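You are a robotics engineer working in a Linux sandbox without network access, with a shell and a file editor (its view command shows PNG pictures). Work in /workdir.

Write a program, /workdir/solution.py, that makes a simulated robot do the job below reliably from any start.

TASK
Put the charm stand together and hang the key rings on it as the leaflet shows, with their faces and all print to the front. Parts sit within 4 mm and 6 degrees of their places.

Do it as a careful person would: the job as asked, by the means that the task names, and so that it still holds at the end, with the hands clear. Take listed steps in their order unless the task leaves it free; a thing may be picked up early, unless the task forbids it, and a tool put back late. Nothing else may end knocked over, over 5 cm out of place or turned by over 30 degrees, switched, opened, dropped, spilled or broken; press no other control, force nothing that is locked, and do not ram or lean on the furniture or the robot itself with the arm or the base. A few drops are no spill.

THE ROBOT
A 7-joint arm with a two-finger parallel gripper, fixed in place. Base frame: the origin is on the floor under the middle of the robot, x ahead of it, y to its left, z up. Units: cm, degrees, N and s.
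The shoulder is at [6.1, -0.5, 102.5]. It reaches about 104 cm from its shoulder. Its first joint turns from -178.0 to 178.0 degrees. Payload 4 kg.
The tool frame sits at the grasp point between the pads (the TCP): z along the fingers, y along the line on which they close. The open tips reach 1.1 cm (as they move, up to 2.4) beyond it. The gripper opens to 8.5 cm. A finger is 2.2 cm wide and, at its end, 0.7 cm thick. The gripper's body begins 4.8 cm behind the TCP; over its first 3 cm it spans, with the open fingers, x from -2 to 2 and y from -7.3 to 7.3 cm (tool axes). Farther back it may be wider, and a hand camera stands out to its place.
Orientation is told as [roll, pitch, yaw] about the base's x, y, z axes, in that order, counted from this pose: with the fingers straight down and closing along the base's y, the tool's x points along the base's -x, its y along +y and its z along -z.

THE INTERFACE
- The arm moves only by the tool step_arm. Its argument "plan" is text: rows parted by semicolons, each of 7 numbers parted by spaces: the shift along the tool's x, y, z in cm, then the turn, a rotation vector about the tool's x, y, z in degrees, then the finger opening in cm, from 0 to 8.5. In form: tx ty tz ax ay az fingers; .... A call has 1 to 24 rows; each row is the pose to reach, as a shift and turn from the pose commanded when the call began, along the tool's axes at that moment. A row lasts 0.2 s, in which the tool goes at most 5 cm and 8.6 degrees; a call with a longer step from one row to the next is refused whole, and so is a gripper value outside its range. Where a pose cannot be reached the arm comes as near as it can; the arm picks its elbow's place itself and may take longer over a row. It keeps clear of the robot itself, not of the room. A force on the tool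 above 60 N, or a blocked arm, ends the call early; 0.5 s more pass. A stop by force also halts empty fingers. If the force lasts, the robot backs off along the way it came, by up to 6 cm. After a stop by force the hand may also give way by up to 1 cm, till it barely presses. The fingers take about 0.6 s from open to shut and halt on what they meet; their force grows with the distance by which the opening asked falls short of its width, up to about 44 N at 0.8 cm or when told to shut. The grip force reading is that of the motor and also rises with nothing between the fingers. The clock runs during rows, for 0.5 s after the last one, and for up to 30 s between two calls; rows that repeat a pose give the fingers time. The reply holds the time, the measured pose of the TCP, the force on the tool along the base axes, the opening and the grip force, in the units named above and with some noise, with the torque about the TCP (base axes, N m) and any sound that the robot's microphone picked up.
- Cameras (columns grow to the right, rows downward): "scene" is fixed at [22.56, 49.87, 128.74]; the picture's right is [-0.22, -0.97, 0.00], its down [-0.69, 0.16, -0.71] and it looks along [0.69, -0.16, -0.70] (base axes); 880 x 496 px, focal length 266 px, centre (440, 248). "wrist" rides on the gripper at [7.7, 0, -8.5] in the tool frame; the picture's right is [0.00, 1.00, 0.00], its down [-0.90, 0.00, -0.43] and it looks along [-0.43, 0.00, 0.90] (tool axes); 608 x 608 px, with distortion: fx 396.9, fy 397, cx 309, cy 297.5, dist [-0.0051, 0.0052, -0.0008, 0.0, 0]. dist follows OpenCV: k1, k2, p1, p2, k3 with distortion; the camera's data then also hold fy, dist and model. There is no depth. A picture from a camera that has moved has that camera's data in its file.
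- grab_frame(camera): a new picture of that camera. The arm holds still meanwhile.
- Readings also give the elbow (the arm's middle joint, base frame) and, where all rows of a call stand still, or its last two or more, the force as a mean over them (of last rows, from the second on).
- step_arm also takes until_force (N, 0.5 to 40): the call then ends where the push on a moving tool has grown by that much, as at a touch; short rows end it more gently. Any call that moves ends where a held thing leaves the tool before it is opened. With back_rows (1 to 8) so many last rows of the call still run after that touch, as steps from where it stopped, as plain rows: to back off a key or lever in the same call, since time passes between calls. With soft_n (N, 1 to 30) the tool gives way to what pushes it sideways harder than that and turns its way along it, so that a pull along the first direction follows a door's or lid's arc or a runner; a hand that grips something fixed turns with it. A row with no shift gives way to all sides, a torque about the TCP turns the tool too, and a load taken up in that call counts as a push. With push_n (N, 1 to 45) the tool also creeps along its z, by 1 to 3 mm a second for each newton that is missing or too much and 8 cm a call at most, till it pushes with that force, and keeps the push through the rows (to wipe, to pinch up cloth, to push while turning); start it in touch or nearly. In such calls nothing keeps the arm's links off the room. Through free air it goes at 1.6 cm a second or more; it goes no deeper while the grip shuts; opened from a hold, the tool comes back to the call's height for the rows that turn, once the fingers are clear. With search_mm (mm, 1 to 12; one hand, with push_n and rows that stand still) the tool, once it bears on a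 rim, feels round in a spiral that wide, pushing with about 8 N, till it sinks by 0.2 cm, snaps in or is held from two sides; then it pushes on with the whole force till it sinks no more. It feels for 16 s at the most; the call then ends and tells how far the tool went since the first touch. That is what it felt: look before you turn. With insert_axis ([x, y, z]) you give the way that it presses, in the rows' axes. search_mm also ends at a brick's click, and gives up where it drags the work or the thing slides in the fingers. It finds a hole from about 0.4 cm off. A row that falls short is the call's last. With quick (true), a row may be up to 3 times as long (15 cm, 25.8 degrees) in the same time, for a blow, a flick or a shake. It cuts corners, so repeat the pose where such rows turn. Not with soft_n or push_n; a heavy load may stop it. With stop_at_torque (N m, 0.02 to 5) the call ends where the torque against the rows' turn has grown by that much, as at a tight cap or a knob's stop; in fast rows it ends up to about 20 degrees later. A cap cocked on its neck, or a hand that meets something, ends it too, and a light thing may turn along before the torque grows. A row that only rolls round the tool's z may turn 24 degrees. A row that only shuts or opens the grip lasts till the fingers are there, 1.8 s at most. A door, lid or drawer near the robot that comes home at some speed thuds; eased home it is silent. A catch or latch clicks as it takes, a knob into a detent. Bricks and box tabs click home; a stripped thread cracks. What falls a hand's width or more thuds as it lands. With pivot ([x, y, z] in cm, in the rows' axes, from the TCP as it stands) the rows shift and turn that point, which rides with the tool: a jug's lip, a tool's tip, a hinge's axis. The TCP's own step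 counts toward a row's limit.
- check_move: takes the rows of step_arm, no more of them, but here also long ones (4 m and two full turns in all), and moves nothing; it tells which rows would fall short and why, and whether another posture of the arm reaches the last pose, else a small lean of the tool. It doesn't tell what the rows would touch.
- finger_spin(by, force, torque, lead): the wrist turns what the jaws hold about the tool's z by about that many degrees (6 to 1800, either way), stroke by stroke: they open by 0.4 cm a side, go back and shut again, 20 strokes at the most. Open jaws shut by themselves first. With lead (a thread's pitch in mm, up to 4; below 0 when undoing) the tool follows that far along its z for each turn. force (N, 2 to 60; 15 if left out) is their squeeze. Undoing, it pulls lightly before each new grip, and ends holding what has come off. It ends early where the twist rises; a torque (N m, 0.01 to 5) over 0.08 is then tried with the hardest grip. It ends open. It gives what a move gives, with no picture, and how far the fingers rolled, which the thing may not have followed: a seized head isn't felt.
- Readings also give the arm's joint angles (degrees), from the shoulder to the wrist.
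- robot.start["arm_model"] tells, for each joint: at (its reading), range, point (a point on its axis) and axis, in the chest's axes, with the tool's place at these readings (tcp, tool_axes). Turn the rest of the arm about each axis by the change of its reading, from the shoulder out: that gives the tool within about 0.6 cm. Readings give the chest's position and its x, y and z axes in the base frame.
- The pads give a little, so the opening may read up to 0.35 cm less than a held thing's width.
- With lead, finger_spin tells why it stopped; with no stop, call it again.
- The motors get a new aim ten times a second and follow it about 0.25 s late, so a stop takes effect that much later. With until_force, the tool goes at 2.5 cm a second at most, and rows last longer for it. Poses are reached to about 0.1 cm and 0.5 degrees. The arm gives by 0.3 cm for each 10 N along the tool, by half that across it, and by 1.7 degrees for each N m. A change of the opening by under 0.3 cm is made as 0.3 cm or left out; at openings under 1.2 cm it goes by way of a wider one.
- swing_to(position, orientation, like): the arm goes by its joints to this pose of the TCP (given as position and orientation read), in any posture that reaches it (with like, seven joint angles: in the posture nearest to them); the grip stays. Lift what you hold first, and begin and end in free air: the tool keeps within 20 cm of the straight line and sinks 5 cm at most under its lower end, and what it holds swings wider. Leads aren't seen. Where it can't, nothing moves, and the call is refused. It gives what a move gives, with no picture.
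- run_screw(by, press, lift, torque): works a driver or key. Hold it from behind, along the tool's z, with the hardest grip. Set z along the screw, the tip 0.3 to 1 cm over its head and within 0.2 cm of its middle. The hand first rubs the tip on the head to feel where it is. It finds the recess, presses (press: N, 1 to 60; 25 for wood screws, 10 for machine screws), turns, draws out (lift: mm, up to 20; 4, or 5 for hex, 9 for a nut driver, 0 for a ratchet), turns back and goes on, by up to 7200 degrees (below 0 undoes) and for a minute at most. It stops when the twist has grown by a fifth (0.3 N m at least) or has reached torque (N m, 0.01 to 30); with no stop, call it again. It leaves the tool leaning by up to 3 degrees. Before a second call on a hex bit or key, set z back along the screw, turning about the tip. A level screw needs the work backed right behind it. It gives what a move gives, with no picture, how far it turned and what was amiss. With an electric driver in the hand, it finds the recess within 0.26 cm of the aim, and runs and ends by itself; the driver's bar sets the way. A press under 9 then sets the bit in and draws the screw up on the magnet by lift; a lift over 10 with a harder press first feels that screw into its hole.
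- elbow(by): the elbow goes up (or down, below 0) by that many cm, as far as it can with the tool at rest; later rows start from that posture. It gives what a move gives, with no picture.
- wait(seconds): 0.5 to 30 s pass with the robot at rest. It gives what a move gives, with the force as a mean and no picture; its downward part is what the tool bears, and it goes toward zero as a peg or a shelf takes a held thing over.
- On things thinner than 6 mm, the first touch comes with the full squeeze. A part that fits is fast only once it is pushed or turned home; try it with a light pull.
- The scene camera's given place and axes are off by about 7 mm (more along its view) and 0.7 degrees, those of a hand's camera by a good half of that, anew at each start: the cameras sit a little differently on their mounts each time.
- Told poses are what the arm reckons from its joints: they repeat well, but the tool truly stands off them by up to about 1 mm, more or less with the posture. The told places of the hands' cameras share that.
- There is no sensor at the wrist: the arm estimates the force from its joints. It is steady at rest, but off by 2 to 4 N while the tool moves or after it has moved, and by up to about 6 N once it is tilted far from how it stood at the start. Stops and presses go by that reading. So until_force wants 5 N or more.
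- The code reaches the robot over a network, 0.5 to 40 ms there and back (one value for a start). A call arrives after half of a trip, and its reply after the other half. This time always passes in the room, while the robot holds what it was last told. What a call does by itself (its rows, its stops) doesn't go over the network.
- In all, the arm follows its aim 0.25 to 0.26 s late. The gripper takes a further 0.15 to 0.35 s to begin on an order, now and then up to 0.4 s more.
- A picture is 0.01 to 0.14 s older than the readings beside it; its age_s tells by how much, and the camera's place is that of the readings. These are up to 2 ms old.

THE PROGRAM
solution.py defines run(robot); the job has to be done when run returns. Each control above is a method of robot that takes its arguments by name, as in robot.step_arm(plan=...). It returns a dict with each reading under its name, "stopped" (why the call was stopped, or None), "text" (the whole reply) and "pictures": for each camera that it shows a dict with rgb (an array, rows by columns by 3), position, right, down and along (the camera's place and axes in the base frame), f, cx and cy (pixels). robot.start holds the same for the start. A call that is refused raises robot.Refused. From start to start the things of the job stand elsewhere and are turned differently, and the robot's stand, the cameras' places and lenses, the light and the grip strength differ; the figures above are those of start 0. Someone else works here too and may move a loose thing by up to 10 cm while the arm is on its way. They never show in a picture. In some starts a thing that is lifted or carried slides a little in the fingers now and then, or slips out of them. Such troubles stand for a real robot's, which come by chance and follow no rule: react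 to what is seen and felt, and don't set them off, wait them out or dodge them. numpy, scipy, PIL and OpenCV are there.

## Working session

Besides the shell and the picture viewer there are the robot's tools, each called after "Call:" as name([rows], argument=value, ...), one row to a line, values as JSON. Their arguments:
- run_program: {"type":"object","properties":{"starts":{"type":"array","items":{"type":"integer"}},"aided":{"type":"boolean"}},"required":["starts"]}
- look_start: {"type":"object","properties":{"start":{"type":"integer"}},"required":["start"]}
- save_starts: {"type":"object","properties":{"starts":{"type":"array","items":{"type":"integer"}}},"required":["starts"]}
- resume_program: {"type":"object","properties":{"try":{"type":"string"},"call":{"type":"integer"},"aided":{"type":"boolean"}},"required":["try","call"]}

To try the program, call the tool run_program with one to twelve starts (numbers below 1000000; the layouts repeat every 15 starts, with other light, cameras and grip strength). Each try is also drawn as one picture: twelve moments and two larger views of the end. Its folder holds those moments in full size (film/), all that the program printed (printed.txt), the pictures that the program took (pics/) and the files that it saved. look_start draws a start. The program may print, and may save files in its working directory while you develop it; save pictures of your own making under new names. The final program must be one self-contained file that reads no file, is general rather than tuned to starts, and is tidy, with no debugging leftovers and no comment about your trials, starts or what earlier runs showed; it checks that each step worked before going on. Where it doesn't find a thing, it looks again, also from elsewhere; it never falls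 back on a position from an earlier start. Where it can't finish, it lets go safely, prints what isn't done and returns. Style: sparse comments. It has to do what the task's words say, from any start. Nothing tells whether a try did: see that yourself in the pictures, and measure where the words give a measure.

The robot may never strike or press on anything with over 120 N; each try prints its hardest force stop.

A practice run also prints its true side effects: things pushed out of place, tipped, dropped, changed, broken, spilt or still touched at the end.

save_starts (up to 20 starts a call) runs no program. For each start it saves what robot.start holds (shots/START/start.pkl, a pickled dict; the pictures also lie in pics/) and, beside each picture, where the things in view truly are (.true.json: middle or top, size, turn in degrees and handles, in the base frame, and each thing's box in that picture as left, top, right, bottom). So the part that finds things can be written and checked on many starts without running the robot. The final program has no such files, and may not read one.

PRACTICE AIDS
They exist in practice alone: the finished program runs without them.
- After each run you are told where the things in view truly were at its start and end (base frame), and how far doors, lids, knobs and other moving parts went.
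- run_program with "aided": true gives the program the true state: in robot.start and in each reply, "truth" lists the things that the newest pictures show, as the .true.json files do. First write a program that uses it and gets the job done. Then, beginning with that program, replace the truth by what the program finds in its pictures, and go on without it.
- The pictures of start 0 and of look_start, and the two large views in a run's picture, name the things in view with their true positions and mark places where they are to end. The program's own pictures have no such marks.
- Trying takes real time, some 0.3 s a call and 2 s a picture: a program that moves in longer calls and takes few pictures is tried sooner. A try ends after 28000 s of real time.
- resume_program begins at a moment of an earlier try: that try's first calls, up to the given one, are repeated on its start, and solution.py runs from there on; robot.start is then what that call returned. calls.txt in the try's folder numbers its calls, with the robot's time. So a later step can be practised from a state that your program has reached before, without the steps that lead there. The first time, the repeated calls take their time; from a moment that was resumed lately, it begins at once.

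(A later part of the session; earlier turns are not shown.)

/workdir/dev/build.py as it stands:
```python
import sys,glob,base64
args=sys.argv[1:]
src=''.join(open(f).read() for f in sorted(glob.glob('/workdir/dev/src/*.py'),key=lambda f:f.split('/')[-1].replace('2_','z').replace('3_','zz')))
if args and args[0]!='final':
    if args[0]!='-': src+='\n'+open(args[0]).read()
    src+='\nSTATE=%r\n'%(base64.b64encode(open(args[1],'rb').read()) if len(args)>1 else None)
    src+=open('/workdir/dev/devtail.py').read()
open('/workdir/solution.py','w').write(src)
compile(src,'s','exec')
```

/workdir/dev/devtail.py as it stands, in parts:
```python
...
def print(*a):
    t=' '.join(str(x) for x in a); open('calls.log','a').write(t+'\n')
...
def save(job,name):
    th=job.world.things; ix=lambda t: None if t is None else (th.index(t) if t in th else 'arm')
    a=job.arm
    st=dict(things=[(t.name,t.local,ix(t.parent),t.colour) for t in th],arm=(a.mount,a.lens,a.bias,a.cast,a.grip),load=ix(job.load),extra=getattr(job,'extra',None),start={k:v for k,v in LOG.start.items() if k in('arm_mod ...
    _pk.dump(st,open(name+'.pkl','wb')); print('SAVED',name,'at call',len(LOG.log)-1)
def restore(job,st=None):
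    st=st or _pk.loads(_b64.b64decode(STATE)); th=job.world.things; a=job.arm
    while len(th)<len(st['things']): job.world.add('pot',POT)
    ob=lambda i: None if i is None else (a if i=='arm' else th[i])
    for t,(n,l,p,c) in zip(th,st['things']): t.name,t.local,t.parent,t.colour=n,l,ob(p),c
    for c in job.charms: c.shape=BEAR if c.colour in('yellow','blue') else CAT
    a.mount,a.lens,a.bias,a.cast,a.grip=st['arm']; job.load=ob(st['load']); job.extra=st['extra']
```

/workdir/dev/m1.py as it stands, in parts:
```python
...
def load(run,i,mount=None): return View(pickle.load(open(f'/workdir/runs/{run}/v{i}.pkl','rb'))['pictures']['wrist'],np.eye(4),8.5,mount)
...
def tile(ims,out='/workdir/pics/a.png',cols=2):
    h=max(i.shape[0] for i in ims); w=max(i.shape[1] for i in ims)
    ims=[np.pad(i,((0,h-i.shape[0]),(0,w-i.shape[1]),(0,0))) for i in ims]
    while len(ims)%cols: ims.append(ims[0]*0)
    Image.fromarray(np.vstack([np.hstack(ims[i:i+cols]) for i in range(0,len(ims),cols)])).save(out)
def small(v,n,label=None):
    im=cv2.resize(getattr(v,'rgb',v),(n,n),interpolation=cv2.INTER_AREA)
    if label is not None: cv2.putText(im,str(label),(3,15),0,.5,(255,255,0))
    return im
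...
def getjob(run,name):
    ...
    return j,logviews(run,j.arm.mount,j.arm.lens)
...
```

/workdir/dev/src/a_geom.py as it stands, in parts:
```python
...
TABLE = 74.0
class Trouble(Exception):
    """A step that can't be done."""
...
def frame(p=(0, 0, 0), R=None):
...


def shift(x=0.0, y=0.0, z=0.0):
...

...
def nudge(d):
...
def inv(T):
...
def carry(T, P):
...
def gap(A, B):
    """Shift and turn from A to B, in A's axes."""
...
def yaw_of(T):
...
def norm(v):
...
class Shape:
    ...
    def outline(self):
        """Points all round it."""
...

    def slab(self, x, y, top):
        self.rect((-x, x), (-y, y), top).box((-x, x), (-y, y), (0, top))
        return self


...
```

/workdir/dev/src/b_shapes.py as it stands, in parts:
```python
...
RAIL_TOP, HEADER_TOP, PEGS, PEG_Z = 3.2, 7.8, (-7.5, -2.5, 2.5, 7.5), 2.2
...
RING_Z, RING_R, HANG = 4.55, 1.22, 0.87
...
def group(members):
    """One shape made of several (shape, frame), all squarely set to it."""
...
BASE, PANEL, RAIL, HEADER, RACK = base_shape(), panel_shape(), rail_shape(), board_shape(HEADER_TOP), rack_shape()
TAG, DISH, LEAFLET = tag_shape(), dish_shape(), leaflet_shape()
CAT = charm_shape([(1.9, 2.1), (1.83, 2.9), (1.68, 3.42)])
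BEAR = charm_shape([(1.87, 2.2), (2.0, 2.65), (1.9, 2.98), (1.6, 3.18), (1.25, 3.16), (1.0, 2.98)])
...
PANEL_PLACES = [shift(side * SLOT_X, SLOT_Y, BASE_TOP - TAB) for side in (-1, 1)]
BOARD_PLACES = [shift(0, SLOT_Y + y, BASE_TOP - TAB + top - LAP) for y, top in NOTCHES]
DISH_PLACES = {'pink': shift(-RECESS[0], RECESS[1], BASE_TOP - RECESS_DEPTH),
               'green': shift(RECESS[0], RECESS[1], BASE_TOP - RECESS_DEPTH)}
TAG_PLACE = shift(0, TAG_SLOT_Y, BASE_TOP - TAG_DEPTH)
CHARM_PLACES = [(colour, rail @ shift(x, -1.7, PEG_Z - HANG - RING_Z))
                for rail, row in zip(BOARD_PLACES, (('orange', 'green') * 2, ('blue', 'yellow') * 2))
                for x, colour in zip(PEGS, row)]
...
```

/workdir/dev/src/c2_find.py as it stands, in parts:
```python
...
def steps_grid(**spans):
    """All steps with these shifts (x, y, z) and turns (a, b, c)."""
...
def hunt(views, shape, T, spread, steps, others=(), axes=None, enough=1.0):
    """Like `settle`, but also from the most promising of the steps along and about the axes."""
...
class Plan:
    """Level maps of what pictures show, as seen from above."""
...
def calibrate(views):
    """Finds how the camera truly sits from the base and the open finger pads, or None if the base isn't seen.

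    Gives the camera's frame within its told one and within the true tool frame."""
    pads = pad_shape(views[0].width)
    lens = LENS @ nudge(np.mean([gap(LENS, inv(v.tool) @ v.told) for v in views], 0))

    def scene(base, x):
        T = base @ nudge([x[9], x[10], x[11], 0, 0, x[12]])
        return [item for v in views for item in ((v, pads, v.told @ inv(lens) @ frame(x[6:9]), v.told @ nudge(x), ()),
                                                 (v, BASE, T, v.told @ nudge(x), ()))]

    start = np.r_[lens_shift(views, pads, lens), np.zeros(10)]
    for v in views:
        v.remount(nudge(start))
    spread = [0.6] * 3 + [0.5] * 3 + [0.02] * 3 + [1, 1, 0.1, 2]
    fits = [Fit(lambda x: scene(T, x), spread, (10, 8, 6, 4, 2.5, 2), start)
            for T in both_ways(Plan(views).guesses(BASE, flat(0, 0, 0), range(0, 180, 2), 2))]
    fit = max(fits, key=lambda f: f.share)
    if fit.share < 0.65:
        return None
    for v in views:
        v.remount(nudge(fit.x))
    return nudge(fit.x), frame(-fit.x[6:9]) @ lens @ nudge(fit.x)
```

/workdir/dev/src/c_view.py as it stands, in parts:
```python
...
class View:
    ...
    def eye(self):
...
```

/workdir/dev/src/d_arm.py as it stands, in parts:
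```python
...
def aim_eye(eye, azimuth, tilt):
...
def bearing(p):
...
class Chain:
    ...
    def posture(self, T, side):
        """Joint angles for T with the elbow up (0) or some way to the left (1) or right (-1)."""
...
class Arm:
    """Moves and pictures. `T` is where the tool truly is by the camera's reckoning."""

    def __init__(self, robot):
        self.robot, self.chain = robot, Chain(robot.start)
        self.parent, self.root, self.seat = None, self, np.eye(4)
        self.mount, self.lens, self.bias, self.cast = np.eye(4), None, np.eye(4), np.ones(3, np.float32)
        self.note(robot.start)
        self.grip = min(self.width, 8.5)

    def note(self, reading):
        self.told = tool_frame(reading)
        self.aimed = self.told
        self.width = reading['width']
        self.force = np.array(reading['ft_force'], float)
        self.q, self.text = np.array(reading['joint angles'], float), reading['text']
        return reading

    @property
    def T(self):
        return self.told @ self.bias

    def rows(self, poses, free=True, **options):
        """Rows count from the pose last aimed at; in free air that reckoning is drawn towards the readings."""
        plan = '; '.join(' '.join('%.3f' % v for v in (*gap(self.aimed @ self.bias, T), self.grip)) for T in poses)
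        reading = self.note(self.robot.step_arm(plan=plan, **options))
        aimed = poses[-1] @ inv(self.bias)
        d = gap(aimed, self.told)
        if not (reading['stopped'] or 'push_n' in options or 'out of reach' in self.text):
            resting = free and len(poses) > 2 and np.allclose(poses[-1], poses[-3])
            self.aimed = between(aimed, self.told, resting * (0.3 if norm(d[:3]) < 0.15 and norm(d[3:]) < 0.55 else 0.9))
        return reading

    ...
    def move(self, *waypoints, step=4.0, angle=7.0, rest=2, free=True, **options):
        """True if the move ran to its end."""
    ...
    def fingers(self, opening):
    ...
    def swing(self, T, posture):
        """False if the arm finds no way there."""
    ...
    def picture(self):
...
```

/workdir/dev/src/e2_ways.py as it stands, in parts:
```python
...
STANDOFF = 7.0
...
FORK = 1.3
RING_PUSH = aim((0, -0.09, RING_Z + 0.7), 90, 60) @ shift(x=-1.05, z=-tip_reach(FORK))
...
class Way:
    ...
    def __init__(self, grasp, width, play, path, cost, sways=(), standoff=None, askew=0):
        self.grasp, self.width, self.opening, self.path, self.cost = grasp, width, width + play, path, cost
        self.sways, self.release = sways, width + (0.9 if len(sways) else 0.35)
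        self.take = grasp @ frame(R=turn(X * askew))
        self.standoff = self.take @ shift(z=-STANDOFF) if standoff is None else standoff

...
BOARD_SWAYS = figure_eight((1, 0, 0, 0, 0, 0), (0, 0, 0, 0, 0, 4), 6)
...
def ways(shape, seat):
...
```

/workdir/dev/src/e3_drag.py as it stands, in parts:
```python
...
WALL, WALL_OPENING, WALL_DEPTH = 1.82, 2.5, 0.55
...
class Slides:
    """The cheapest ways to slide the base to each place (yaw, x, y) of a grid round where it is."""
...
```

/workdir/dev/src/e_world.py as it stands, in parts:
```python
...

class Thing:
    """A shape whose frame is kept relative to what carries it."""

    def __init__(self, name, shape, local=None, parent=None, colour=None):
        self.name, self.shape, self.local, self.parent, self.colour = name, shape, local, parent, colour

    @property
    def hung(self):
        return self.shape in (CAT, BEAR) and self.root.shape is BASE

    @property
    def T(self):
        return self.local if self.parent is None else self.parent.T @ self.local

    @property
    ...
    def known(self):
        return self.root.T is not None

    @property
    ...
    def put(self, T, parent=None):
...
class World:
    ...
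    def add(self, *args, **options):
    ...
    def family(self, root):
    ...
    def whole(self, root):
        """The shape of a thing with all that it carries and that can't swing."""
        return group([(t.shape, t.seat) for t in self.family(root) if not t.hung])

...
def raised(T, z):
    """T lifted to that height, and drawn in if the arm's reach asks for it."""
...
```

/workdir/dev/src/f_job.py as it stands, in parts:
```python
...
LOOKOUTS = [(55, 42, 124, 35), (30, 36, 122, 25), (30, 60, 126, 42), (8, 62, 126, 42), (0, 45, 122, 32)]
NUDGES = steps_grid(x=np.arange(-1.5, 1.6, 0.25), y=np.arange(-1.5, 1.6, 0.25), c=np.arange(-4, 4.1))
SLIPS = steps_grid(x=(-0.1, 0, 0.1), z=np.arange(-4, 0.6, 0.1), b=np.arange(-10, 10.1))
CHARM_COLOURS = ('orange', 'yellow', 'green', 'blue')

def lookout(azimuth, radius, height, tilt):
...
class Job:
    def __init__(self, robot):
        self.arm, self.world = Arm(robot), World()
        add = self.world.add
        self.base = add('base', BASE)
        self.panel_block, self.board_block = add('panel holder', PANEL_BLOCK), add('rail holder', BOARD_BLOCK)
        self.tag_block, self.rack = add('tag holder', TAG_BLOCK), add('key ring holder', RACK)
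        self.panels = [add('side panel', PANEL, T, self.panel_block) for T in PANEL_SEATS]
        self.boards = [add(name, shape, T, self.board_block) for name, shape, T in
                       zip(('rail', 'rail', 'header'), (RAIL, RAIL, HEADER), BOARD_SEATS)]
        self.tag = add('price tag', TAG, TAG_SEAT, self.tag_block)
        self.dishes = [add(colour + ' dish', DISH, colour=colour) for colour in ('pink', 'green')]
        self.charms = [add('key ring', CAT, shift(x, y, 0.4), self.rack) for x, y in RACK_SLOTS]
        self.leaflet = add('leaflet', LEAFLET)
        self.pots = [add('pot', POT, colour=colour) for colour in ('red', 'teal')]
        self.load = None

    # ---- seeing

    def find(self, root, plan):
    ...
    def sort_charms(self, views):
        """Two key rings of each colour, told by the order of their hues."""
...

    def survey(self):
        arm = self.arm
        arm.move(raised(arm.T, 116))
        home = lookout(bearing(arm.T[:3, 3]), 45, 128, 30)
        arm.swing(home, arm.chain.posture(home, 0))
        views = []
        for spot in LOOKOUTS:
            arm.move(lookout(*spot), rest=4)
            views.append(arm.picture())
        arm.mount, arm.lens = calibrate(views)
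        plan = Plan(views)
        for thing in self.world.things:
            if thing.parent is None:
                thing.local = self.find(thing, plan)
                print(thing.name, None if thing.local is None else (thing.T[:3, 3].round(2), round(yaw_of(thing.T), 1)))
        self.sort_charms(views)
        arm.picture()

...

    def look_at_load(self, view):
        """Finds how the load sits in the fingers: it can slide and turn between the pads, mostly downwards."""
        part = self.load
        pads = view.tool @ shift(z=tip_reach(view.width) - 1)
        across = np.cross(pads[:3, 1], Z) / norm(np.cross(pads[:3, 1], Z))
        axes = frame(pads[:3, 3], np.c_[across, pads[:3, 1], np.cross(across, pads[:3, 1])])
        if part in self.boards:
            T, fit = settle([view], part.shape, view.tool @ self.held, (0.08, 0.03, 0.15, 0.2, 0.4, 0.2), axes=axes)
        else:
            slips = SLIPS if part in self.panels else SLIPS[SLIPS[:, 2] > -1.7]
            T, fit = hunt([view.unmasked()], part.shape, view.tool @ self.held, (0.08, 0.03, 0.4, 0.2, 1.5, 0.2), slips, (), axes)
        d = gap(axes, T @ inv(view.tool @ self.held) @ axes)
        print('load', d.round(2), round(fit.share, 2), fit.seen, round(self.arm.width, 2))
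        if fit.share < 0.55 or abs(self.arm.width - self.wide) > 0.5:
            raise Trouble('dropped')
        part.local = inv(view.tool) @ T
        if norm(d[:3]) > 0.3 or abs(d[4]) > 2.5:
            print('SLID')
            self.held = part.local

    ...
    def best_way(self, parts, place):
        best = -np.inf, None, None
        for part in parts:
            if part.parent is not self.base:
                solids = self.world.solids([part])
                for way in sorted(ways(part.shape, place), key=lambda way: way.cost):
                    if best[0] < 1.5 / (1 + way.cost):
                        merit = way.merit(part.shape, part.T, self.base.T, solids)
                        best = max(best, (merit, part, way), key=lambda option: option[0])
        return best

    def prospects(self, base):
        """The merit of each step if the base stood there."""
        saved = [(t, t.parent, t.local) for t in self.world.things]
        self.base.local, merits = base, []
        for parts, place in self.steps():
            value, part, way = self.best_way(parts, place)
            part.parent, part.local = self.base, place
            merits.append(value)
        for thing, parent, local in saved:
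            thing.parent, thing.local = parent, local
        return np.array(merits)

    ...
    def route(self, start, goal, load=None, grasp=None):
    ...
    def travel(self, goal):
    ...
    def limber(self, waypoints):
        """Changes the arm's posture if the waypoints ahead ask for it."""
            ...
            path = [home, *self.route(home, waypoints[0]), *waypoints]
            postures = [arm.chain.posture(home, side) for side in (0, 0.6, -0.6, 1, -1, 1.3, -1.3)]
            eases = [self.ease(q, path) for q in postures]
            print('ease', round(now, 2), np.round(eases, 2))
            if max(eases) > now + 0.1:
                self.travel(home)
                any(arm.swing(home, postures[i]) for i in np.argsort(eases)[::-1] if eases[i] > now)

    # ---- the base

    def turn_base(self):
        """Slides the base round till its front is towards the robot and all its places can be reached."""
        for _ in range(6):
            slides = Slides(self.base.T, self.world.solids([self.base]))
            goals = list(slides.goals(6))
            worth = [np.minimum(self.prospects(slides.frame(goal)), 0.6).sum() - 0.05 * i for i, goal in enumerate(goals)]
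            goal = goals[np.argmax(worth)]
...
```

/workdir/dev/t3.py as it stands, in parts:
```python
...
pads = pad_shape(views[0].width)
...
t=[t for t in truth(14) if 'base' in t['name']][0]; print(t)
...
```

```bash
cd /workdir; cat > dev/t40.py <<'E'
from m1 import *
import sys
ims=[]
for run in sys.argv[1:]:
    for f in sorted(glob.glob(f'/workdir/runs/{run}*/d[0-9]*.pkl'),key=lambda f:int(f.split('/d')[-1][:-4])):
        name=f.split('/')[-1][:-4]
        j,V=getjob(run,name)
        n=[int(l.split()[-1]) for l in open(glob.glob(f'/workdir/runs/{run}*/calls.log')[0]) if l.startswith('SAVED '+name+' ')][0]
        ks=[k for k in V if k<=n][-3:]
        part=j.world.things[j.extra[0]]
        print(run,name,part.name,ks,j.extra[1].round(1))
        ims.append(small(V[ks[1]],300,name+' '+part.name))
tile(ims,cols=5)
E
cd dev; python3 t40.py 024_start128 024_start129; cat ends.py; grep -h "placed\|STEP" ../runs/022_start102/calls.log
```

```text
024_start128 d0 side panel [35, 37, 39] [75.6 19.2 75. ]
024_start128 d1 side panel [49, 51, 53] [79.3 19.  75. ]
024_start128 d2 rail [65, 67, 71] [61.7 32.8 75. ]
024_start128 d3 rail [83, 85, 87] [63.6 36.3 75. ]
024_start128 d4 header [99, 101, 103] [51.5 51.2 75. ]
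024_start129 d0 side panel [23, 25, 27] [64.9 26.6 75. ]
024_start129 d1 side panel [37, 39, 41] [69.8 30.9 75. ]
024_start129 d2 rail [51, 53, 55] [55.8 38.2 75. ]
024_start129 d3 rail [65, 67, 69] [41.3 45.3 75. ]
024_start129 d4 header [79, 83, 85] [32.7 53.6 75. ]
# summary of run folders: python3 dev/ends.py 019
import sys,glob,re
for d in sorted(glob.glob(f'/workdir/runs/{sys.argv[1]}*'),key=lambda s:int(s.split('start')[1])):
    L=open(d+'/calls.log').read().split('\n'); step=''; out=[]; offs=0
    for l in L:
        l=re.sub(' +',' ',l)
        if l.startswith('STEP'): step=l[5:].split()[0]+str(sum(x.startswith('STEP') for x in out)); out.append('STEP'); offs=0
        if l.startswith('off'):
            offs+=1
            if offs in(4,8,12): out.append(f'{step}: {offs} offs {l}')
        if l.startswith(('SLID','TROUBLE','!')) or 'False' in l or 'out of reach' in l or 'thud' in l or 'sound' in l or ('stopped' in l and 'as much' not in l): out.append(f'{step}: {prev if l.startswith(("SLID","TROUBLE")) else ""} {l[:220]}')
        if l.startswith('look'):
            v=[float(x) for x in re.findall(r'-?\d+\.?\d*',l)]
            if abs(v[0])+abs(v[1])>.7 or v[6]<.6: out.append(f'{step}: {l}')
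        if l.startswith('placed'):
            v=[float(x) for x in re.findall(r'-?\d+\.?\d*',l)]
            if max(map(abs,v[:3]))>.33 or max(map(abs,v[3:6]))>4 or v[6]<.6: out.append(f'{step}: {l}')
        prev=l
    print('==',d.split('/')[-1],out.count('STEP'),'steps'); print('\n'.join('   '+x for x in out if x!='STEP'))
STEP side panel 1.5 tilt 50
placed [ 0.01  0.02  0.13 -0.15 -0.02 -0.1 ] 0.96 192
STEP side panel 1.5 tilt 50
placed [ 0.01  0.    0.12 -0.19 -0.01 -0.06] 0.93 192
STEP rail 0.31 tilt 10
placed [ 0.06  0.    0.12  0.09 -0.13 -0.05] 1.0 203
STEP rail 1.3 tilt 34
placed [-0.04 -0.04  0.03 -0.87 -0.28 -0.01] 0.99 343
STEP header 1.11 tilt 42
placed [-0.04  0.01  0.1   0.01  0.61  0.07] 1.0 206
STEP pink dish 1.34 tilt 35
placed [ 0.01  0.07  0.1   0.79 -0.31  0.01] 0.99 122
STEP green dish 1.34 tilt 35
placed [ 0.01  0.    0.05  0.27 -0.13 -0.  ] 0.99 122
STEP price tag 1.5 tilt 56
placed [ 0.03 -0.01  0.03  1.28 -0.08 -0.18] 0.99 89
STEP orange key ring 0.23 tilt 28
placed [-0.05  0.03  0.    1.1  -0.08  1.76] 0.47 233
STEP green key ring 1.5 tilt 56
placed [-0.2  -0.33  0.02  0.37  2.3   1.13] 0.8 292
STEP orange key ring 0.13 tilt 20
placed [-0.03 -0.16  0.01 -1.2   0.08  4.75] 0.79 267
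STEP green key ring 0.21 tilt 28
placed [ 0.    0.21 -0.    6.62 -0.14 -3.24] 0.51 179
STEP blue key ring 1.5 tilt 56
placed [-0.21 -0.26 -0.01  0.71  1.94  1.48] 0.82 286
STEP yellow key ring 1.08 tilt 50
placed [-0.13 -0.36  0.01 -1.2   1.28 -0.4 ] 0.76 274
STEP blue key ring 0.36 tilt 28
placed [-0.23  0.03 -0.    1.97 -0.41  0.71] 0.3 253
STEP yellow key ring 0.41 tilt 28
placed [-0.03  0.22 -0.    6.31  0.1   2.3 ] 0.46 189
```

View /workdir/pics/a.png

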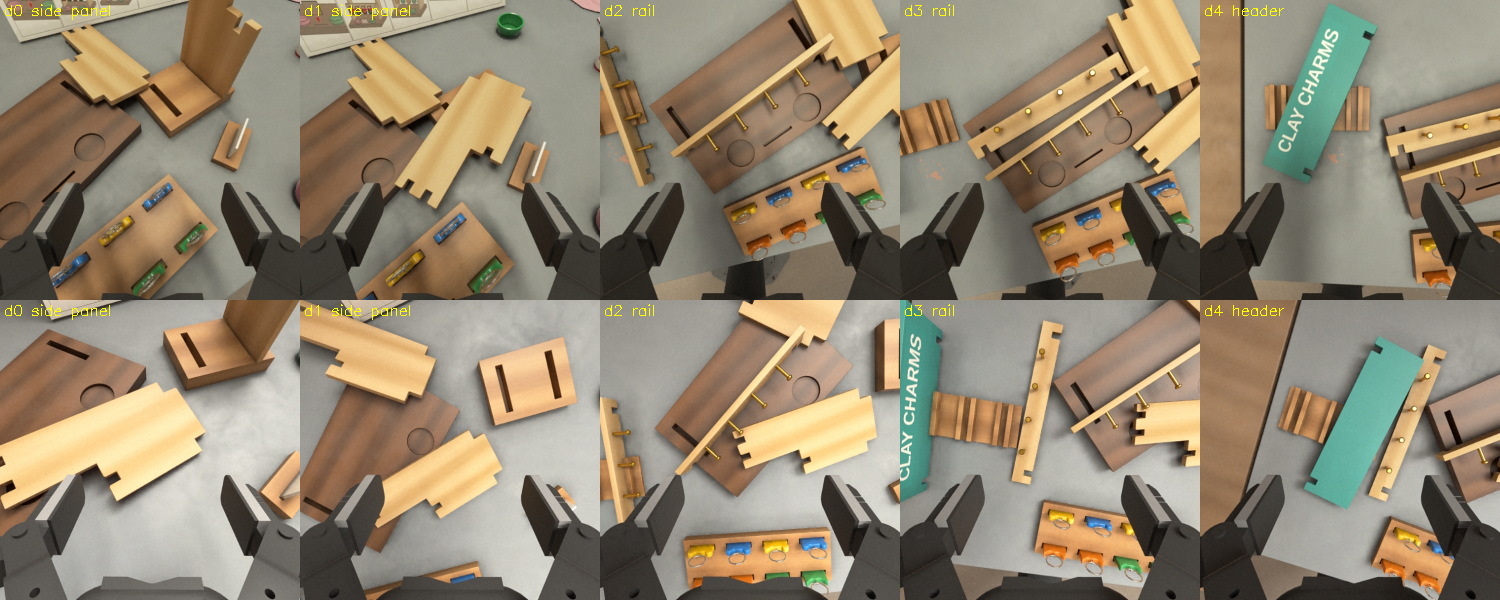

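```bash
cd /workdir; cp -r dev/src dev/src_ctx5; ls runs/020_start3 runs/023_start120; cat runs/020_start3/printed.txt | head; grep -n -B6 -A3 "left the tool" runs/020_start3/calls.log runs/019_start3/calls.log runs/023_start120/calls.log | cut -c1-260; cat dev/score.py
```

```text
runs/020_start3:
calls.log
calls.txt
drop.pkl
film
film.png
log.pkl
pics
printed.txt
s0.pkl
s1.pkl
s2.pkl
s3.pkl
s4.pkl
s5.pkl
s6.pkl
s7.pkl
s8.pkl
s9.pkl
solution.py

runs/023_start120:
calls.log
calls.txt
drop.pkl
film
film.png
log.pkl
pics
printed.txt
solution.py
Traceback (most recent call last):
  File "solution.py", line 1557, in run
    try: _run(LOG)
         ~~~~^^^^^
  File "solution.py", line 1532, in run
    save(j,f's{k}'); j.do(parts,place)
runs/020_start3/calls.log-180-look pink dish [-0.02  0.05  0.05  0.   -0.   -0.  ] 0.97 122
runs/020_start3/calls.log-181-  #131 step_ until_force=12 t=325 p=[57.8, -5.44, 77.07] w=6.80 F=[0, -2, -1] q= 
runs/020_start3/calls.log-182-  #132 step_ t=327 p=[57.8, -5.46, 77.11] w=5.07 F=[1, -2, -2] q= 
runs/020_start3/calls.log-183-held [ 0.04 -0.02  0.04 -0.17 -0.12  0.01] 5.07
runs/020_start3/calls.log-184-  #133 step_ until_force=25 t=330 p=[57.77, -5.47, 80.63] w=5.07 F=[1, -3, -5] q= 
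runs/020_start3/calls.log-185-load [-0.   -0.   -0.07 -0.   -0.14  0.  ] 0.97 105 5.07
runs/020_start3/calls.log:186:  #135 step_ t=331 p=[58.47, 8.79, 82.11] w=1.67 F=[1, -2, -2] q=[-21, 40, -28, 119, 22, -6, 13] stopped in row 5: the held thing left the tool; the commanded pose is now the measured one
runs/020_start3/calls.log-187-TROUBLE the arm was stopped on its way
runs/020_start3/calls.log-188-! DROP pink dish [59.2  9.3 79. ]
runs/020_start3/calls.log-189-  #136 step_ t=334 p=[58.48, 8.82, 82.14] w=8.51 F=[1, -1, -2] q= 
--
runs/019_start3/calls.log-211-  #145 step_ until_force=12 t=360 p=[75.47, -4.77, 77.04] w=6.80 F=[0, -1, -1] q= 
runs/019_start3/calls.log-212-approach True [ 0.04 -0.03  0.    0.15  0.19  0.19]
runs/019_start3/calls.log-213-  #146 step_ t=362 p=[75.48, -4.75, 77.08] w=5.11 F=[1, -1, -3] q= 
runs/019_start3/calls.log-214-held [-0.08  0.04  0.02  0.08  0.11  0.05] 5.11
runs/019_start3/calls.log-215-  #147 step_ until_force=25 t=364 p=[75.51, -4.67, 80.62] w=5.11 F=[2, 0, -4] q= 
runs/019_start3/calls.log-216-load [ 0.02 -0.01  0.01 -0.   -0.19  0.  ] 0.99 102 5.11
runs/019_start3/calls.log:217:  #149 step_ t=367 p=[64.77, 12.7, 84.64] w=0.00 F=[1, 0, -2] q=[-23, 46, -36, 100, 0, 14, 49] stopped in row 8: the held thing left the tool; the commanded pose is now the measured one
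runs/019_start3/calls.log-218-TROUBLE the arm was stopped on its way
runs/019_start3/calls.log-219-SAVED trouble at call 149
--
runs/023_start120/calls.log-68-STEP rail 0.31 tilt 10
runs/023_start120/calls.log-69-  #50 step_ t=129 p=[37.16, 45.87, 85.32] w=2.12 F=[1, -1, 1] q=[62, 37, 8, 91, -4, 41, -12] 
runs/023_start120/calls.log-70-look rail holder [ 0.05  0.08  0.    0.03  0.02 -0.01] 1.0 589
runs/023_start120/calls.log-71-  #52 step_ until_force=12 t=133 p=[38.05, 46.74, 78.44] w=2.12 F=[0, -1, 2] q= 
runs/023_start120/calls.log-72-  #53 step_ t=134 p=[38.05, 46.74, 78.45] w=0.88 F=[0, -2, 3] q= 
runs/023_start120/calls.log-73-held [-0.    0.03  0.03  0.02 -0.11  0.11] 0.88
runs/023_start120/calls.log:74:  #54 step_ until_force=25 t=137 p=[38.06, 46.75, 82.01] w=0.00 F=[2, 0, 0] q= stopped in row 8: the held thing left the tool; the commanded pose is now the measured one
runs/023_start120/calls.log-75-load [ 0.   -0.05  0.17  0.02  0.11  0.26] 0.64 70 0.0
runs/023_start120/calls.log-76-TROUBLE dropped
runs/023_start120/calls.log-77-! DROP rail [38.2 46.9 78. ]
# true end offsets in the base's frame (aided runs): python3 dev/score.py 021 [-v]
exec(open('/workdir/dev/m1.py').read())
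PL=[('panel',P@shift(z=10.95)) for P in PANEL_PLACES]+[('rail',P@shift(0,-1.35,1.6)) for P in BOARD_PLACES[:2]]+[('header',BOARD_PLACES[2]@shift(z=3.9))]
PL+=[(c+' clay',P@shift(z=1.1)) for c,P in DISH_PLACES.items()]+[('price tag',TAG_PLACE@shift(z=2.1))]+[(c+(' cat' if i<4 else ' bear'),P@shift(z=2.93)) for i,(c,P) in enumerate(CHARM_PLACES)]
def offsets(truth):
    b=[t for t in truth if 'base' in t['name']][0]; out=[]
    yaw=b['yaw']; ps=[t['centre'] for t in truth if 'panel' in t['name']]
    if len(ps)==2:
        d=np.subtract(*ps); y2=np.degrees(np.arctan2(d[1],d[0])); y2=yaw+(y2-yaw+90)%180-90
        if abs(y2-yaw)<1: yaw=(yaw+y2)/2
    B=flat(*b['centre'][:2],yaw)
    for n,P in PL:
        c=[t for t in truth if n in t['name']]
        if not c: out.append((n,None)); continue
        t=min(c,key=lambda t:norm(carry(inv(B),t['centre'])-P[:3,3]))
        out.append((n,np.r_[carry(inv(B),t['centre'])-P[:3,3],0 if 'clay' in n else wrap(t['yaw']-yaw),t['tilt']]))
    return out
if __name__=='__main__':
  for d in sorted(glob.glob(f'/workdir/runs/{sys.argv[1]}*'),key=lambda s:int(s.split('start')[1])):
    L=pickle.load(open(d+'/log.pkl','rb')); print(d.split('/')[-1])
    sc=[i for i,(n,k,r) in enumerate(L) if n=='grab_frame' and k['camera']=='scene']
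    for i in (sc if '-a' in sys.argv else sc[-1:]):
        print('  ',i,'; '.join('%s %s'%(n,'?' if e is None else ' '.join('%.2g'%v for v in e.round(2))) for k,(n,e) in enumerate(offsets(L[i][2]['truth'])) if (e is None or ('-v' in sys.argv and k>7) or norm(e[:3])>.3 or abs(e[3:]).max()>3.5) and (e is None or norm(e[:3])<4 or i==sc[-1])))
```

```bash
cd /workdir; python3 - <<'E'
import re
p='dev/src/f_job.py'; s=open(p).read()

# ---- survey / search
a=s.index("    def survey(self):"); b=s.index("    def look_at_load")
s=s[:a]+'''    def overview(self, attempt):
        """Pictures of the whole table, from other places at each attempt."""
        arm, views = self.arm, []
        if self.load is None:
            arm.grip = 8.5
        self.rise()
        spots = [lookout(*np.add(spot, DETOURS[attempt]) + (0, 0, 8 * (self.load is not None), 0)) for spot in LOOKOUTS]
        spots = [raised(T, 0) for T in (spots if bearing(arm.T[:3, 3]) > 28 else spots[::-1])]
        self.limber(spots)
        for T in spots:
            self.travel(T)
            views.append(arm.picture())
        return views

    def survey(self):
        arm = self.arm
        arm.move(raised(arm.T, 116))
        home = lookout(bearing(arm.T[:3, 3]), 45, 128, 30)
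        arm.swing(home, arm.chain.posture(home, 0))
        for attempt in range(len(DETOURS)):
            views = self.overview(attempt)
            if arm.lens is None:
                arm.mount, arm.lens = calibrate(views)
            if arm.lens is not None:
                self.take_stock(views, [t for t in self.world.things if t.parent is None])
                if self.rack.known:
                    self.sort_charms(views)
                if all(t.known for t in self.world.things if t not in self.scenery):
                    return arm.picture()
        raise Trouble('these were not found: ' + ', '.join(t.name for t in self.world.things if not t.known))

    def take_stock(self, views, roots):
        plan = Plan(views)
        for root in roots:
            T = self.find(root, plan)
            if T is not None:
                root.local, root.lost = T, False
            print('found', root.name, None if T is None else (T[:3, 3].round(2), round(yaw_of(T), 1)))

    def seek(self):
        """Finds the things that aren't where they were."""
        for attempt in range(len(DETOURS)):
            lost = [t for t in self.world.things if t.lost]
            if lost:
                self.take_stock(self.overview(attempt), lost)
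        for thing in self.world.things:
            if thing.lost:
                raise Trouble('the %s is not found' % thing.name)

    def look(self, root):
        """Updates where a thing stands, with all that it carries."""
        view = self.arm.picture()
        others = self.world.solids([t for t in self.world.family(root) if not t.hung])
        T, fit = hunt([view], self.world.whole(root), root.T, (0.7, 0.7, 0.1, 0.1, 0.1, 2), NUDGES, others, enough=0.58)
        print('look', root.name, gap(root.T, T).round(2), round(fit.share, 2), fit.seen)
        if fit.share < 0.5:
            root.lost = True
            raise Trouble('the %s is not where it was' % root.name)
        root.local = T
        return view

    def examine(self, part, views):
        """Updates how a part sits on what carries it; False if it isn't seen there."""
        if part.hung:
            axes, spread, steps = part.T @ shift(z=RING_Z + RING_R), (0.15, 0.4, 0.1, 3, 3, 8), TWISTS
        else:
            axes, spread, steps = part.T @ frame(part.shape.middle), (0.3, 0.3, 0.3, 2, 2, 2), MISFITS
        T, fit = hunt(views, part.shape, part.T, spread, steps, self.world.solids([part]), axes, 0.78)
        print('seen', part.name, (gap(part.T, T) if part.place is None else misfit(part.shape, self.base.T @ part.place, T)).round(2), round(fit.share, 2), fit.seen)
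        if fit.share > 0.55 and part.place is not None:
            part.put(T, self.base)
        return fit.share > 0.55

'''+s[b:]

a=s.index("    # ---- the base")
s=s[:a]+'''    def rise(self):
        """Takes the hand back and up above everything."""
        self.travel(raised(self.arm.T @ shift(z=-4), 112 + 12 * (self.load is not None)))

    # ---- the base

    def turn_base(self):
        """Slides the base round till its front is towards the robot and all its places can be reached."""
        for _ in range(6):
            slides = Slides(self.base.T, self.world.solids([self.base]))
            goals = list(slides.goals(6))
            worth = [np.minimum(self.prospects(slides.frame(goal)), 0.6).sum() - 0.05 * i for i, goal in enumerate(goals)]
            legs = slides.legs(goals[np.argmax(worth)]) if goals else []
            print('slide', np.round(worth, 2), [len(p) for _, p in legs])
            if not legs or np.minimum(self.prospects(self.base.T), 0.6).sum() > max(worth) - 0.1:
                return
            self.slide(*legs[0])

    def slide(self, grasp, path):
        arm, base = self.arm, self.base
        arm.grip = WALL_OPENING
        hover = shift(z=5) @ grasp
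        self.limber([path[0] @ hover] + [T @ grasp for T in path] + [path[-1] @ hover])
        self.travel(base.T @ hover)
        self.look(base)
        entry = shift(np.sign(grasp[0, 3]) * ((WALL_OPENING - WALL) / 2 - 0.13)) @ grasp
        arm.move(base.T @ shift(z=WALL_DEPTH + 0.8) @ entry, step=2)
        self.look(base)
        arm.move(base.T @ shift(z=WALL_DEPTH + 0.5) @ entry)
        arm.move(base.T @ entry, step=0.4, until_force=10)
        if gap(base.T, arm.T @ inv(entry))[2] < 0.3:
            arm.fingers(0)
            arm.picture()
            if abs(arm.width - WALL) < 0.4 and norm(gap(path[0], base.T)[:3]) < 1:
                print('slid', arm.move(*[T @ grasp for T in path[1:]], step=1.0, angle=3))
                base.local = arm.T @ inv(grasp)
            arm.fingers(WALL + 0.4)
        arm.move(shift(z=5) @ arm.T, step=1.5)
        self.look(base)

    # ---- the parts

    def grip(self, part, way):
        arm, planned = self.arm, part.T
        arm.grip = way.opening
        self.travel(part.T @ way.standoff)
        view = self.look(part.root)
        if norm(gap(planned, part.T)[:3]) > 1:
            raise Trouble('the %s has moved' % part.name)
        standoff, _, take, _ = way.taking(part.T)
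        reached = arm.move(standoff, take, step=1.5, until_force=12)
        if reached:
            arm.fingers(0)
        if not reached or abs(arm.width - way.width) > 0.45:
            arm.fingers(way.opening)
            arm.move(standoff, step=1.5)
            if not self.examine(part, [view, arm.picture()]):
                self.lose(part)
            raise Trouble('the %s was not gripped' % part.name)
        d = gap(np.eye(4), inv(arm.T) @ part.T @ way.take)
        print('held', d.round(2), arm.width)
        self.home = part.parent, part.local
        part.parent, part.local, part.place = arm, nudge(d * (1, 0, 1, 0, 1, 0)) @ inv(way.grasp), None
        self.load, self.held, self.way, arm.span = part, part.local, way, arm.width

    def lift(self):
        arm, part, take, grasp = self.arm, self.load, self.arm.T, self.held
        arm.move(shift(z=3.5) @ take, step=1.0, until_force=25)
        self.look_at_load(arm.picture())
        if norm(gap(grasp, part.local)[:3]) > 1.5:
            print('! put back')
            arm.move(take @ grasp @ shift(z=-0.3) @ inv(part.local), step=0.5, until_force=7, free=False)
            self.release(*self.home)
            raise Trouble('the %s slid in the fingers' % part.name)

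    def holding(self, T):
        """The tool's frame that brings the load to T in the base's frame."""
        return self.base.T @ T @ inv(self.load.local)

    def sight(self):
        self.look_at_load(self.look(self.base))

    def lower(self, part, way):
        """Lowers the part into its seat; where it catches, it is rocked about under a light pressure."""
        arm, place = self.arm, way.path[-1]

        def above(T):
            return gap(self.base.T @ T, part.T)[2]

        if above(way.path[2]) > -0.5:
            arm.move(self.holding(way.path[2]), step=0.7, until_force=8)
        for T in [T for T in way.path[3:-1] if above(T) > -0.5] + [shift(z=-0.4) @ place]:
            sways, last = way.sways, np.inf
            while not arm.move(self.holding(T), step=0.4, angle=2, until_force=7, free=False):
                print('off', gap(self.base.T @ place, part.T).round(2))
                stuck, last = above(T) > last - 0.4, above(T)
                if above(place) < (way.doubt if stuck else 0.35):
                    return True
                sways = sways[1:] if stuck else way.sways
                if not sways:
                    return False
                arm.rows([self.holding(shift(z=last - 0.15) @ T @ nudge(d)) for d in sways[0]], free=False)
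        print('off free', gap(self.base.T @ place, part.T).round(2))
        return True

    def hang(self, part, way):
        return all(self.arm.move(self.holding(T), step=0.8, until_force=8) for T in way.path[2:])

    def insert(self, part, way):
        return (self.hang if part in self.charms else self.lower)(part, way)

    def deliver(self, part, way):
        arm = self.arm
        self.travel(self.holding(way.path[0]))
        self.sight()
        for _ in range(3):
            arm.move(self.holding(way.path[1]), step=1.0)
            self.sight()
            if self.insert(part, way):
                return
            print('! again')
        arm.move(self.holding(way.path[1]), step=1.0)
        raise Trouble('the %s does not go in' % part.name)

    def release(self, parent, local):
        arm, part = self.arm, self.load
        part.parent, part.local, self.load, arm.span = parent, local, None, 0
        arm.fingers(self.way.release)
        arm.move(arm.T @ shift(z=-STANDOFF), step=1.5)

    def lose(self, part):
        part.put(part.T)
        part.place, part.lost = None, True

    def assemble(self, parts, place):
        """One step of the leaflet."""
        part = next((p for p in parts if p.place is place), None)
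        if part is not None:
            _, part, way = self.best_way([part], place)
            self.grip(part, way)
            self.insert(part, way)
        else:
            if self.load is None:
                merit, part, way = self.best_way([p for p in parts if p.place is None], place)
                print('STEP', part.name, round(merit, 2), 'tilt', round(np.degrees(np.arccos(-way.grasp[2, 2]))))
                taking, setting = way.taking(part.T), way.setting(self.base.T)
                self.limber([*taking, *self.route(taking[-1], setting[0], part, way.grasp), *setting])
                self.grip(part, way)
                self.lift()
            part, way = self.load, self.way
            self.deliver(part, way)
        part.place = place
        self.release(self.base, place)
        self.check(part, self.look(self.base))
        if not (part.hung or part.seated):
            raise Trouble('the %s is not quite in its place' % part.name)

    def check(self, part, view):
        """Finds how a part sits in its place, if need be with a second look."""
        if not self.examine(part, [view]):
            self.travel(self.viewpoint(part))
            if not self.examine(part, [self.look(self.base)]):
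                self.lose(part)
                raise Trouble('the %s is not in its place' % part.name)

    def viewpoint(self, part):
        p = carry(part.place, part.shape.middle)
        return self.base.T @ aim_eye(np.array([0.5 * p[0], -22, 0.7 * p[2] + 20]), 90, 62)

    def straighten(self, charm):
        """Two finger tips astride the peg push the ring along it to its place, which also squares it."""
        arm, place = self.arm, charm.place
        arm.grip = FORK
        for _ in range(5):
            self.travel(self.base.T @ place @ shift(y=-3.5) @ RING_PUSH)
            self.check(charm, self.look(self.base))
            _, y, _, _, _, twist = gap(place @ shift(z=RING_Z + RING_R), charm.local @ shift(z=RING_Z + RING_R))
            depth = max(-0.1, y + 0.1 + 0.014 * abs(twist))
            if abs(y) < 0.25 and abs(twist) < 3:
                return
            if depth > 0.3:
                print('! rehang')
                self.assemble([charm], place)
                arm.grip = FORK
                continue
            print('push', round(depth, 2))
            stops = [self.base.T @ place @ shift(y=y) @ RING_PUSH for y in (-1.3, depth, depth - 0.6)]
            arm.move(stops[0], step=1.0, until_force=8)
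            arm.move(stops[1], step=0.2, until_force=8)
            arm.move(stops[2], step=0.2, rest=0)
        raise Trouble('the %s does not hang square' % charm.name)

    # ---- the whole

    def persist(self, step, *args):
        """Does a step; where it goes wrong, looks for what is lost and tries again."""
        for attempts_left in range(5, -1, -1):
            self.seek()
            try:
                return step(*args)
            except Trouble as trouble:
                print('TROUBLE', trouble)
                if self.load is not None and self.arm.width < self.arm.span - 0.5:
                    print('! DROP', self.load.name, self.load.T[:3, 3].round(1))
                    self.lose(self.load)
                    self.dropped(self.load)
                    self.load, self.arm.span = None, 0
                if not attempts_left:
                    raise

    def build(self):
        self.survey()
        self.persist(self.turn_base)
        for parts, place in self.steps():
            self.persist(self.assemble, parts, place)
            row = [c for c in self.charms if c.place is not None and c.place[2, 3] == place[2, 3]]
            for charm in sorted(row, key=lambda c: c.place[0, 3]) if len(row) == len(PEGS) else ():
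                self.persist(self.straighten, charm)
'''
s=s.replace("""CHARM_COLOURS =""","""TWISTS = steps_grid(y=np.arange(-1.2, 0.7, 0.15), a=(-6, -3, 0, 3, 6), c=np.arange(-30, 31, 3))
MISFITS = steps_grid(x=np.arange(-0.6, 0.7, 0.2), y=np.arange(-0.6, 0.7, 0.2), z=np.arange(0, 1.7, 0.2), b=(-4, -2, 0, 2, 4))
CHARM_COLOURS =""")
s=s.replace("NUDGES =","DETOURS = [(0, 0, 0, 0), (9, -5, 4, 3), (-9, 4, -3, -4)]\nNUDGES =",1)
s=s.replace("""        self.load = None

    # ---- seeing""","""        self.scenery = [self.leaflet, *self.pots]
        self.load = self.way = self.held = self.home = None

    # ---- seeing""")
s=s.replace("""            if part.parent is not self.base:
                solids = self.world.solids([part])
                for way in sorted(ways(part.shape, place), key=lambda way: way.cost):
                    if best[0] < 1.5 / (1 + way.cost):
                        merit = way.merit(part.shape, part.T, self.base.T, solids)
                        best = max(best, (merit, part, way), key=lambda option: option[0])
""","""            solids = self.world.solids([part])
            for way in sorted(ways(part.shape, place), key=lambda way: way.cost):
                if best[0] < 1.5 / (1 + way.cost):
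                    merit = way.merit(part.shape, part.T, self.base.T, solids)
                    best = max(best, (merit, part, way), key=lambda option: option[0])
""")
s=s.replace("value, part, way = self.best_way(parts, place)","value, part, way = self.best_way([p for p in parts if p.parent is not self.base], place)")
s=s.replace("""        if fit.share < 0.55 or abs(self.arm.width - self.wide) > 0.5:
            raise Trouble('dropped')
""","""        if fit.share < 0.55:
            print('! load unseen')
            return
""")
open(p,'w').write(s)

p='dev/src/e_world.py'; s=open(p).read()
s=s.replace("""        self.name, self.shape, self.local, self.parent, self.colour = name, shape, local, parent, colour
""","""        self.name, self.shape, self.local, self.parent, self.colour = name, shape, local, parent, colour
        self.place, self.lost = None, False

    @property
    def seated(self):
        if self.place is None:
            return False
        d = misfit(self.shape, self.place, self.local)
        return norm(d[:3]) < 0.36 and norm(d[3:]) < 5
""")
s=s.replace("return self.shape in (CAT, BEAR) and self.root.shape is BASE","return self.shape in (CAT, BEAR) and self.place is not None")
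s=s.replace('''class Thing:
    """A shape whose frame is kept relative to what carries it."""''','''def misfit(shape, A, B):
    """Shift of the shape's middle and its turn from frame A to frame B."""
    d = gap(A @ frame(shape.middle), B @ frame(shape.middle))
    return d * (1, 1, 1, 1, 1, shape is not DISH)


class Thing:
    """A shape whose frame is kept relative to what carries it; `place` is where on the base it has been set."""''')
s=s.replace("""        return self.root.T is not None
""","""        return self.root.T is not None
""")
s=s.replace("group([(t.shape, t.seat) for t in self.family(root) if not t.hung])","group([(t.shape, t.seat) for t in self.family(root) if not t.hung])")
open(p,'w').write(s)

p='dev/src/b_shapes.py'; s=open(p).read(); open(p,'w').write(s)
p='dev/src/a_geom.py'; s=open(p).read()
s=s.replace('''    def slab(self''','''    @property
    def middle(self):
        return (self.outline.min(0) + self.outline.max(0)) / 2

    def slab(self''')
open(p,'w').write(s)

p='dev/src/e2_ways.py'; s=open(p).read()
s=s.replace("""        self.take = grasp @""","""        self.doubt = 1.15 if sways is BOARD_SWAYS else 0.35
        self.take = grasp @""")
open(p,'w').write(s)

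p='dev/src/c2_find.py'; s=open(p).read()
s=s.replace("""    if fit.share < 0.65:
        return None
""","""    if fit.share < 0.65:
        return np.eye(4), None
""").replace("""finger pads, or None if the base isn't seen.

    Gives the camera's frame within its told one and within the true tool frame.""","""finger pads.

    Gives the camera's frame within its told one and, unless the base isn't seen, within the true tool frame.""")
open(p,'w').write(s)

p='dev/src/d_arm.py'; s=open(p).read()
s=s.replace("""        self.grip = min(self.width, 8.5)
""","""        self.grip, self.span = min(self.width, 8.5), 0
""")
s=s.replace("""        aimed = poses[-1] @ inv(self.bias)
""","""        if self.width < self.span - 0.5:
            raise Trouble('the load slipped out of the fingers')
        aimed = poses[-1] @ inv(self.bias)
""")
s=s.replace('''"""Moves and pictures. `T` is where the tool truly is by the camera's reckoning."""''','''"""Moves and pictures. `T` is where the tool truly is by the camera's reckoning, `span` the width of its load."""''')
open(p,'w').write(s)
E
grep -n "def span" -r dev/src; sed -n '/def look_at_load/,/# ---- planning/p' dev/src/f_job.py
```

```text
dev/src/e_world.py:105:def span(poses):
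    def look_at_load(self, view):
        """Finds how the load sits in the fingers: it can slide and turn between the pads, mostly downwards."""
        part = self.load
        pads = view.tool @ shift(z=tip_reach(view.width) - 1)
        across = np.cross(pads[:3, 1], Z) / norm(np.cross(pads[:3, 1], Z))
        axes = frame(pads[:3, 3], np.c_[across, pads[:3, 1], np.cross(across, pads[:3, 1])])
        if part in self.boards:
            T, fit = settle([view], part.shape, view.tool @ self.held, (0.08, 0.03, 0.15, 0.2, 0.4, 0.2), axes=axes)
        else:
            slips = SLIPS if part in self.panels else SLIPS[SLIPS[:, 2] > -1.7]
            T, fit = hunt([view.unmasked()], part.shape, view.tool @ self.held, (0.08, 0.03, 0.4, 0.2, 1.5, 0.2), slips, (), axes)
        d = gap(axes, T @ inv(view.tool @ self.held) @ axes)
        print('load', d.round(2), round(fit.share, 2), fit.seen, round(self.arm.width, 2))
        if fit.share < 0.55:
            print('! load unseen')
            return
        part.local = inv(view.tool) @ T
        if norm(d[:3]) > 0.3 or abs(d[4]) > 2.5:
            print('SLID')
            self.held = part.local

    # ---- planning
```

```bash
cd /workdir; python3 - <<'E'
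p='dev/src/f_job.py'; s=open(p).read()
s=s.replace("""            part.put(T, self.base)
""","""            part.put(T, self.base)
            if part.seated and not part.hung:
                part.local = part.place
""")
open(p,'w').write(s)
p='dev/devtail.py'; s=open(p).read()
s=s.replace("[(t.name,t.local,ix(t.parent),t.colour) for t in th]","[(t.name,t.local,ix(t.parent),t.colour) for t in th],places=[t.place for t in th]")
s=s.replace("    for c in job.charms: c.shape","""    PL=[p for _,p in CHARM_PLACES]+PANEL_PLACES+BOARD_PLACES+list(DISH_PLACES.values())+[TAG_PLACE]
    for t,p in zip(th,st.get('places',[t.local if t.parent is job.base else None for t in th])): t.place=None if p is None else min(PL,key=lambda q:np.abs(q-p).sum())
    for c in job.charms: c.shape""")
open(p,'w').write(s)
E
python3 - <<'E'
s=open('/workdir/dev/x8.py').read()
s=s[:s.index('def run')]+'''
class Skip(Exception): pass
def dropped(j,part):
    j.load=None; j.arm.span=0; p=carry(part.T,part.shape.middle)*(1,1,0)+Z*(TABLE+1); part.local=None; part.lost=False
    j.arm.fingers(8.5); j.arm.move(j.arm.T@shift(z=-6),shift(z=8)@j.arm.T@shift(z=-6))
    for T in sorted(spots(j,p),key=lambda T:bearing(T[:3,3])): j.limber([T]); j.travel(T); j.arm.picture()
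    j.extra=(j.world.things.index(part),p); save(j,f'd{j.k}'); raise Skip()
Job.dropped=dropped
def run(robot):
    j=Job(robot)
    try:
        j.survey(); j.persist(j.turn_base)
        for j.k,(parts,place) in enumerate(j.steps()):
            try: j.persist(j.assemble,[p for p in parts if p.known],place)
            except Skip:
                if j.k<4: return
            if j.k in (11,15):
                for c in sorted([c for c in j.charms if c.hung and (c.shape is CAT)==(j.k==11)],key=lambda c:c.place[0,3]): j.persist(j.straighten,c)
        j.arm.grip=8.5; j.rise(); print('DONE')
    except Trouble as e:
        print('TROUBLE end',e)
    finally: save(j,'end'); robot.grab_frame(camera='scene')
'''
open('/workdir/dev/x9.py','w').write(s)
s=open('/workdir/dev/ends.py').read()
s=s.replace("""        if l.startswith('placed'):
            v=[float(x) for x in re.findall(r'-?\\d+\\.?\\d*',l)]
            if max(map(abs,v[:3]))>.33 or max(map(abs,v[3:6]))>4 or v[6]<.6: out.append(f'{step}: {l}')""","""        if l.startswith('seen'):
            v=[float(x) for x in re.findall(r'-?\\d+\\.?\\d*',l)]
            if ('key' not in l and (max(map(abs,v[:3]))>.25 or max(map(abs,v[3:6]))>3)) or v[6]<.62: out.append(f'{step}: {l}')""")
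s=s.replace("""out.count('STEP'),'steps');""","""out.count('STEP'),'steps',sum(l.startswith('push') for l in L),'pushes','DONE' in L,re.findall(r't=\\d+',' '.join(L))[-1]);""")
open('/workdir/dev/ends.py','w').write(s)
E
python3 dev/build.py dev/x9.py
```

```text
(no output)
```

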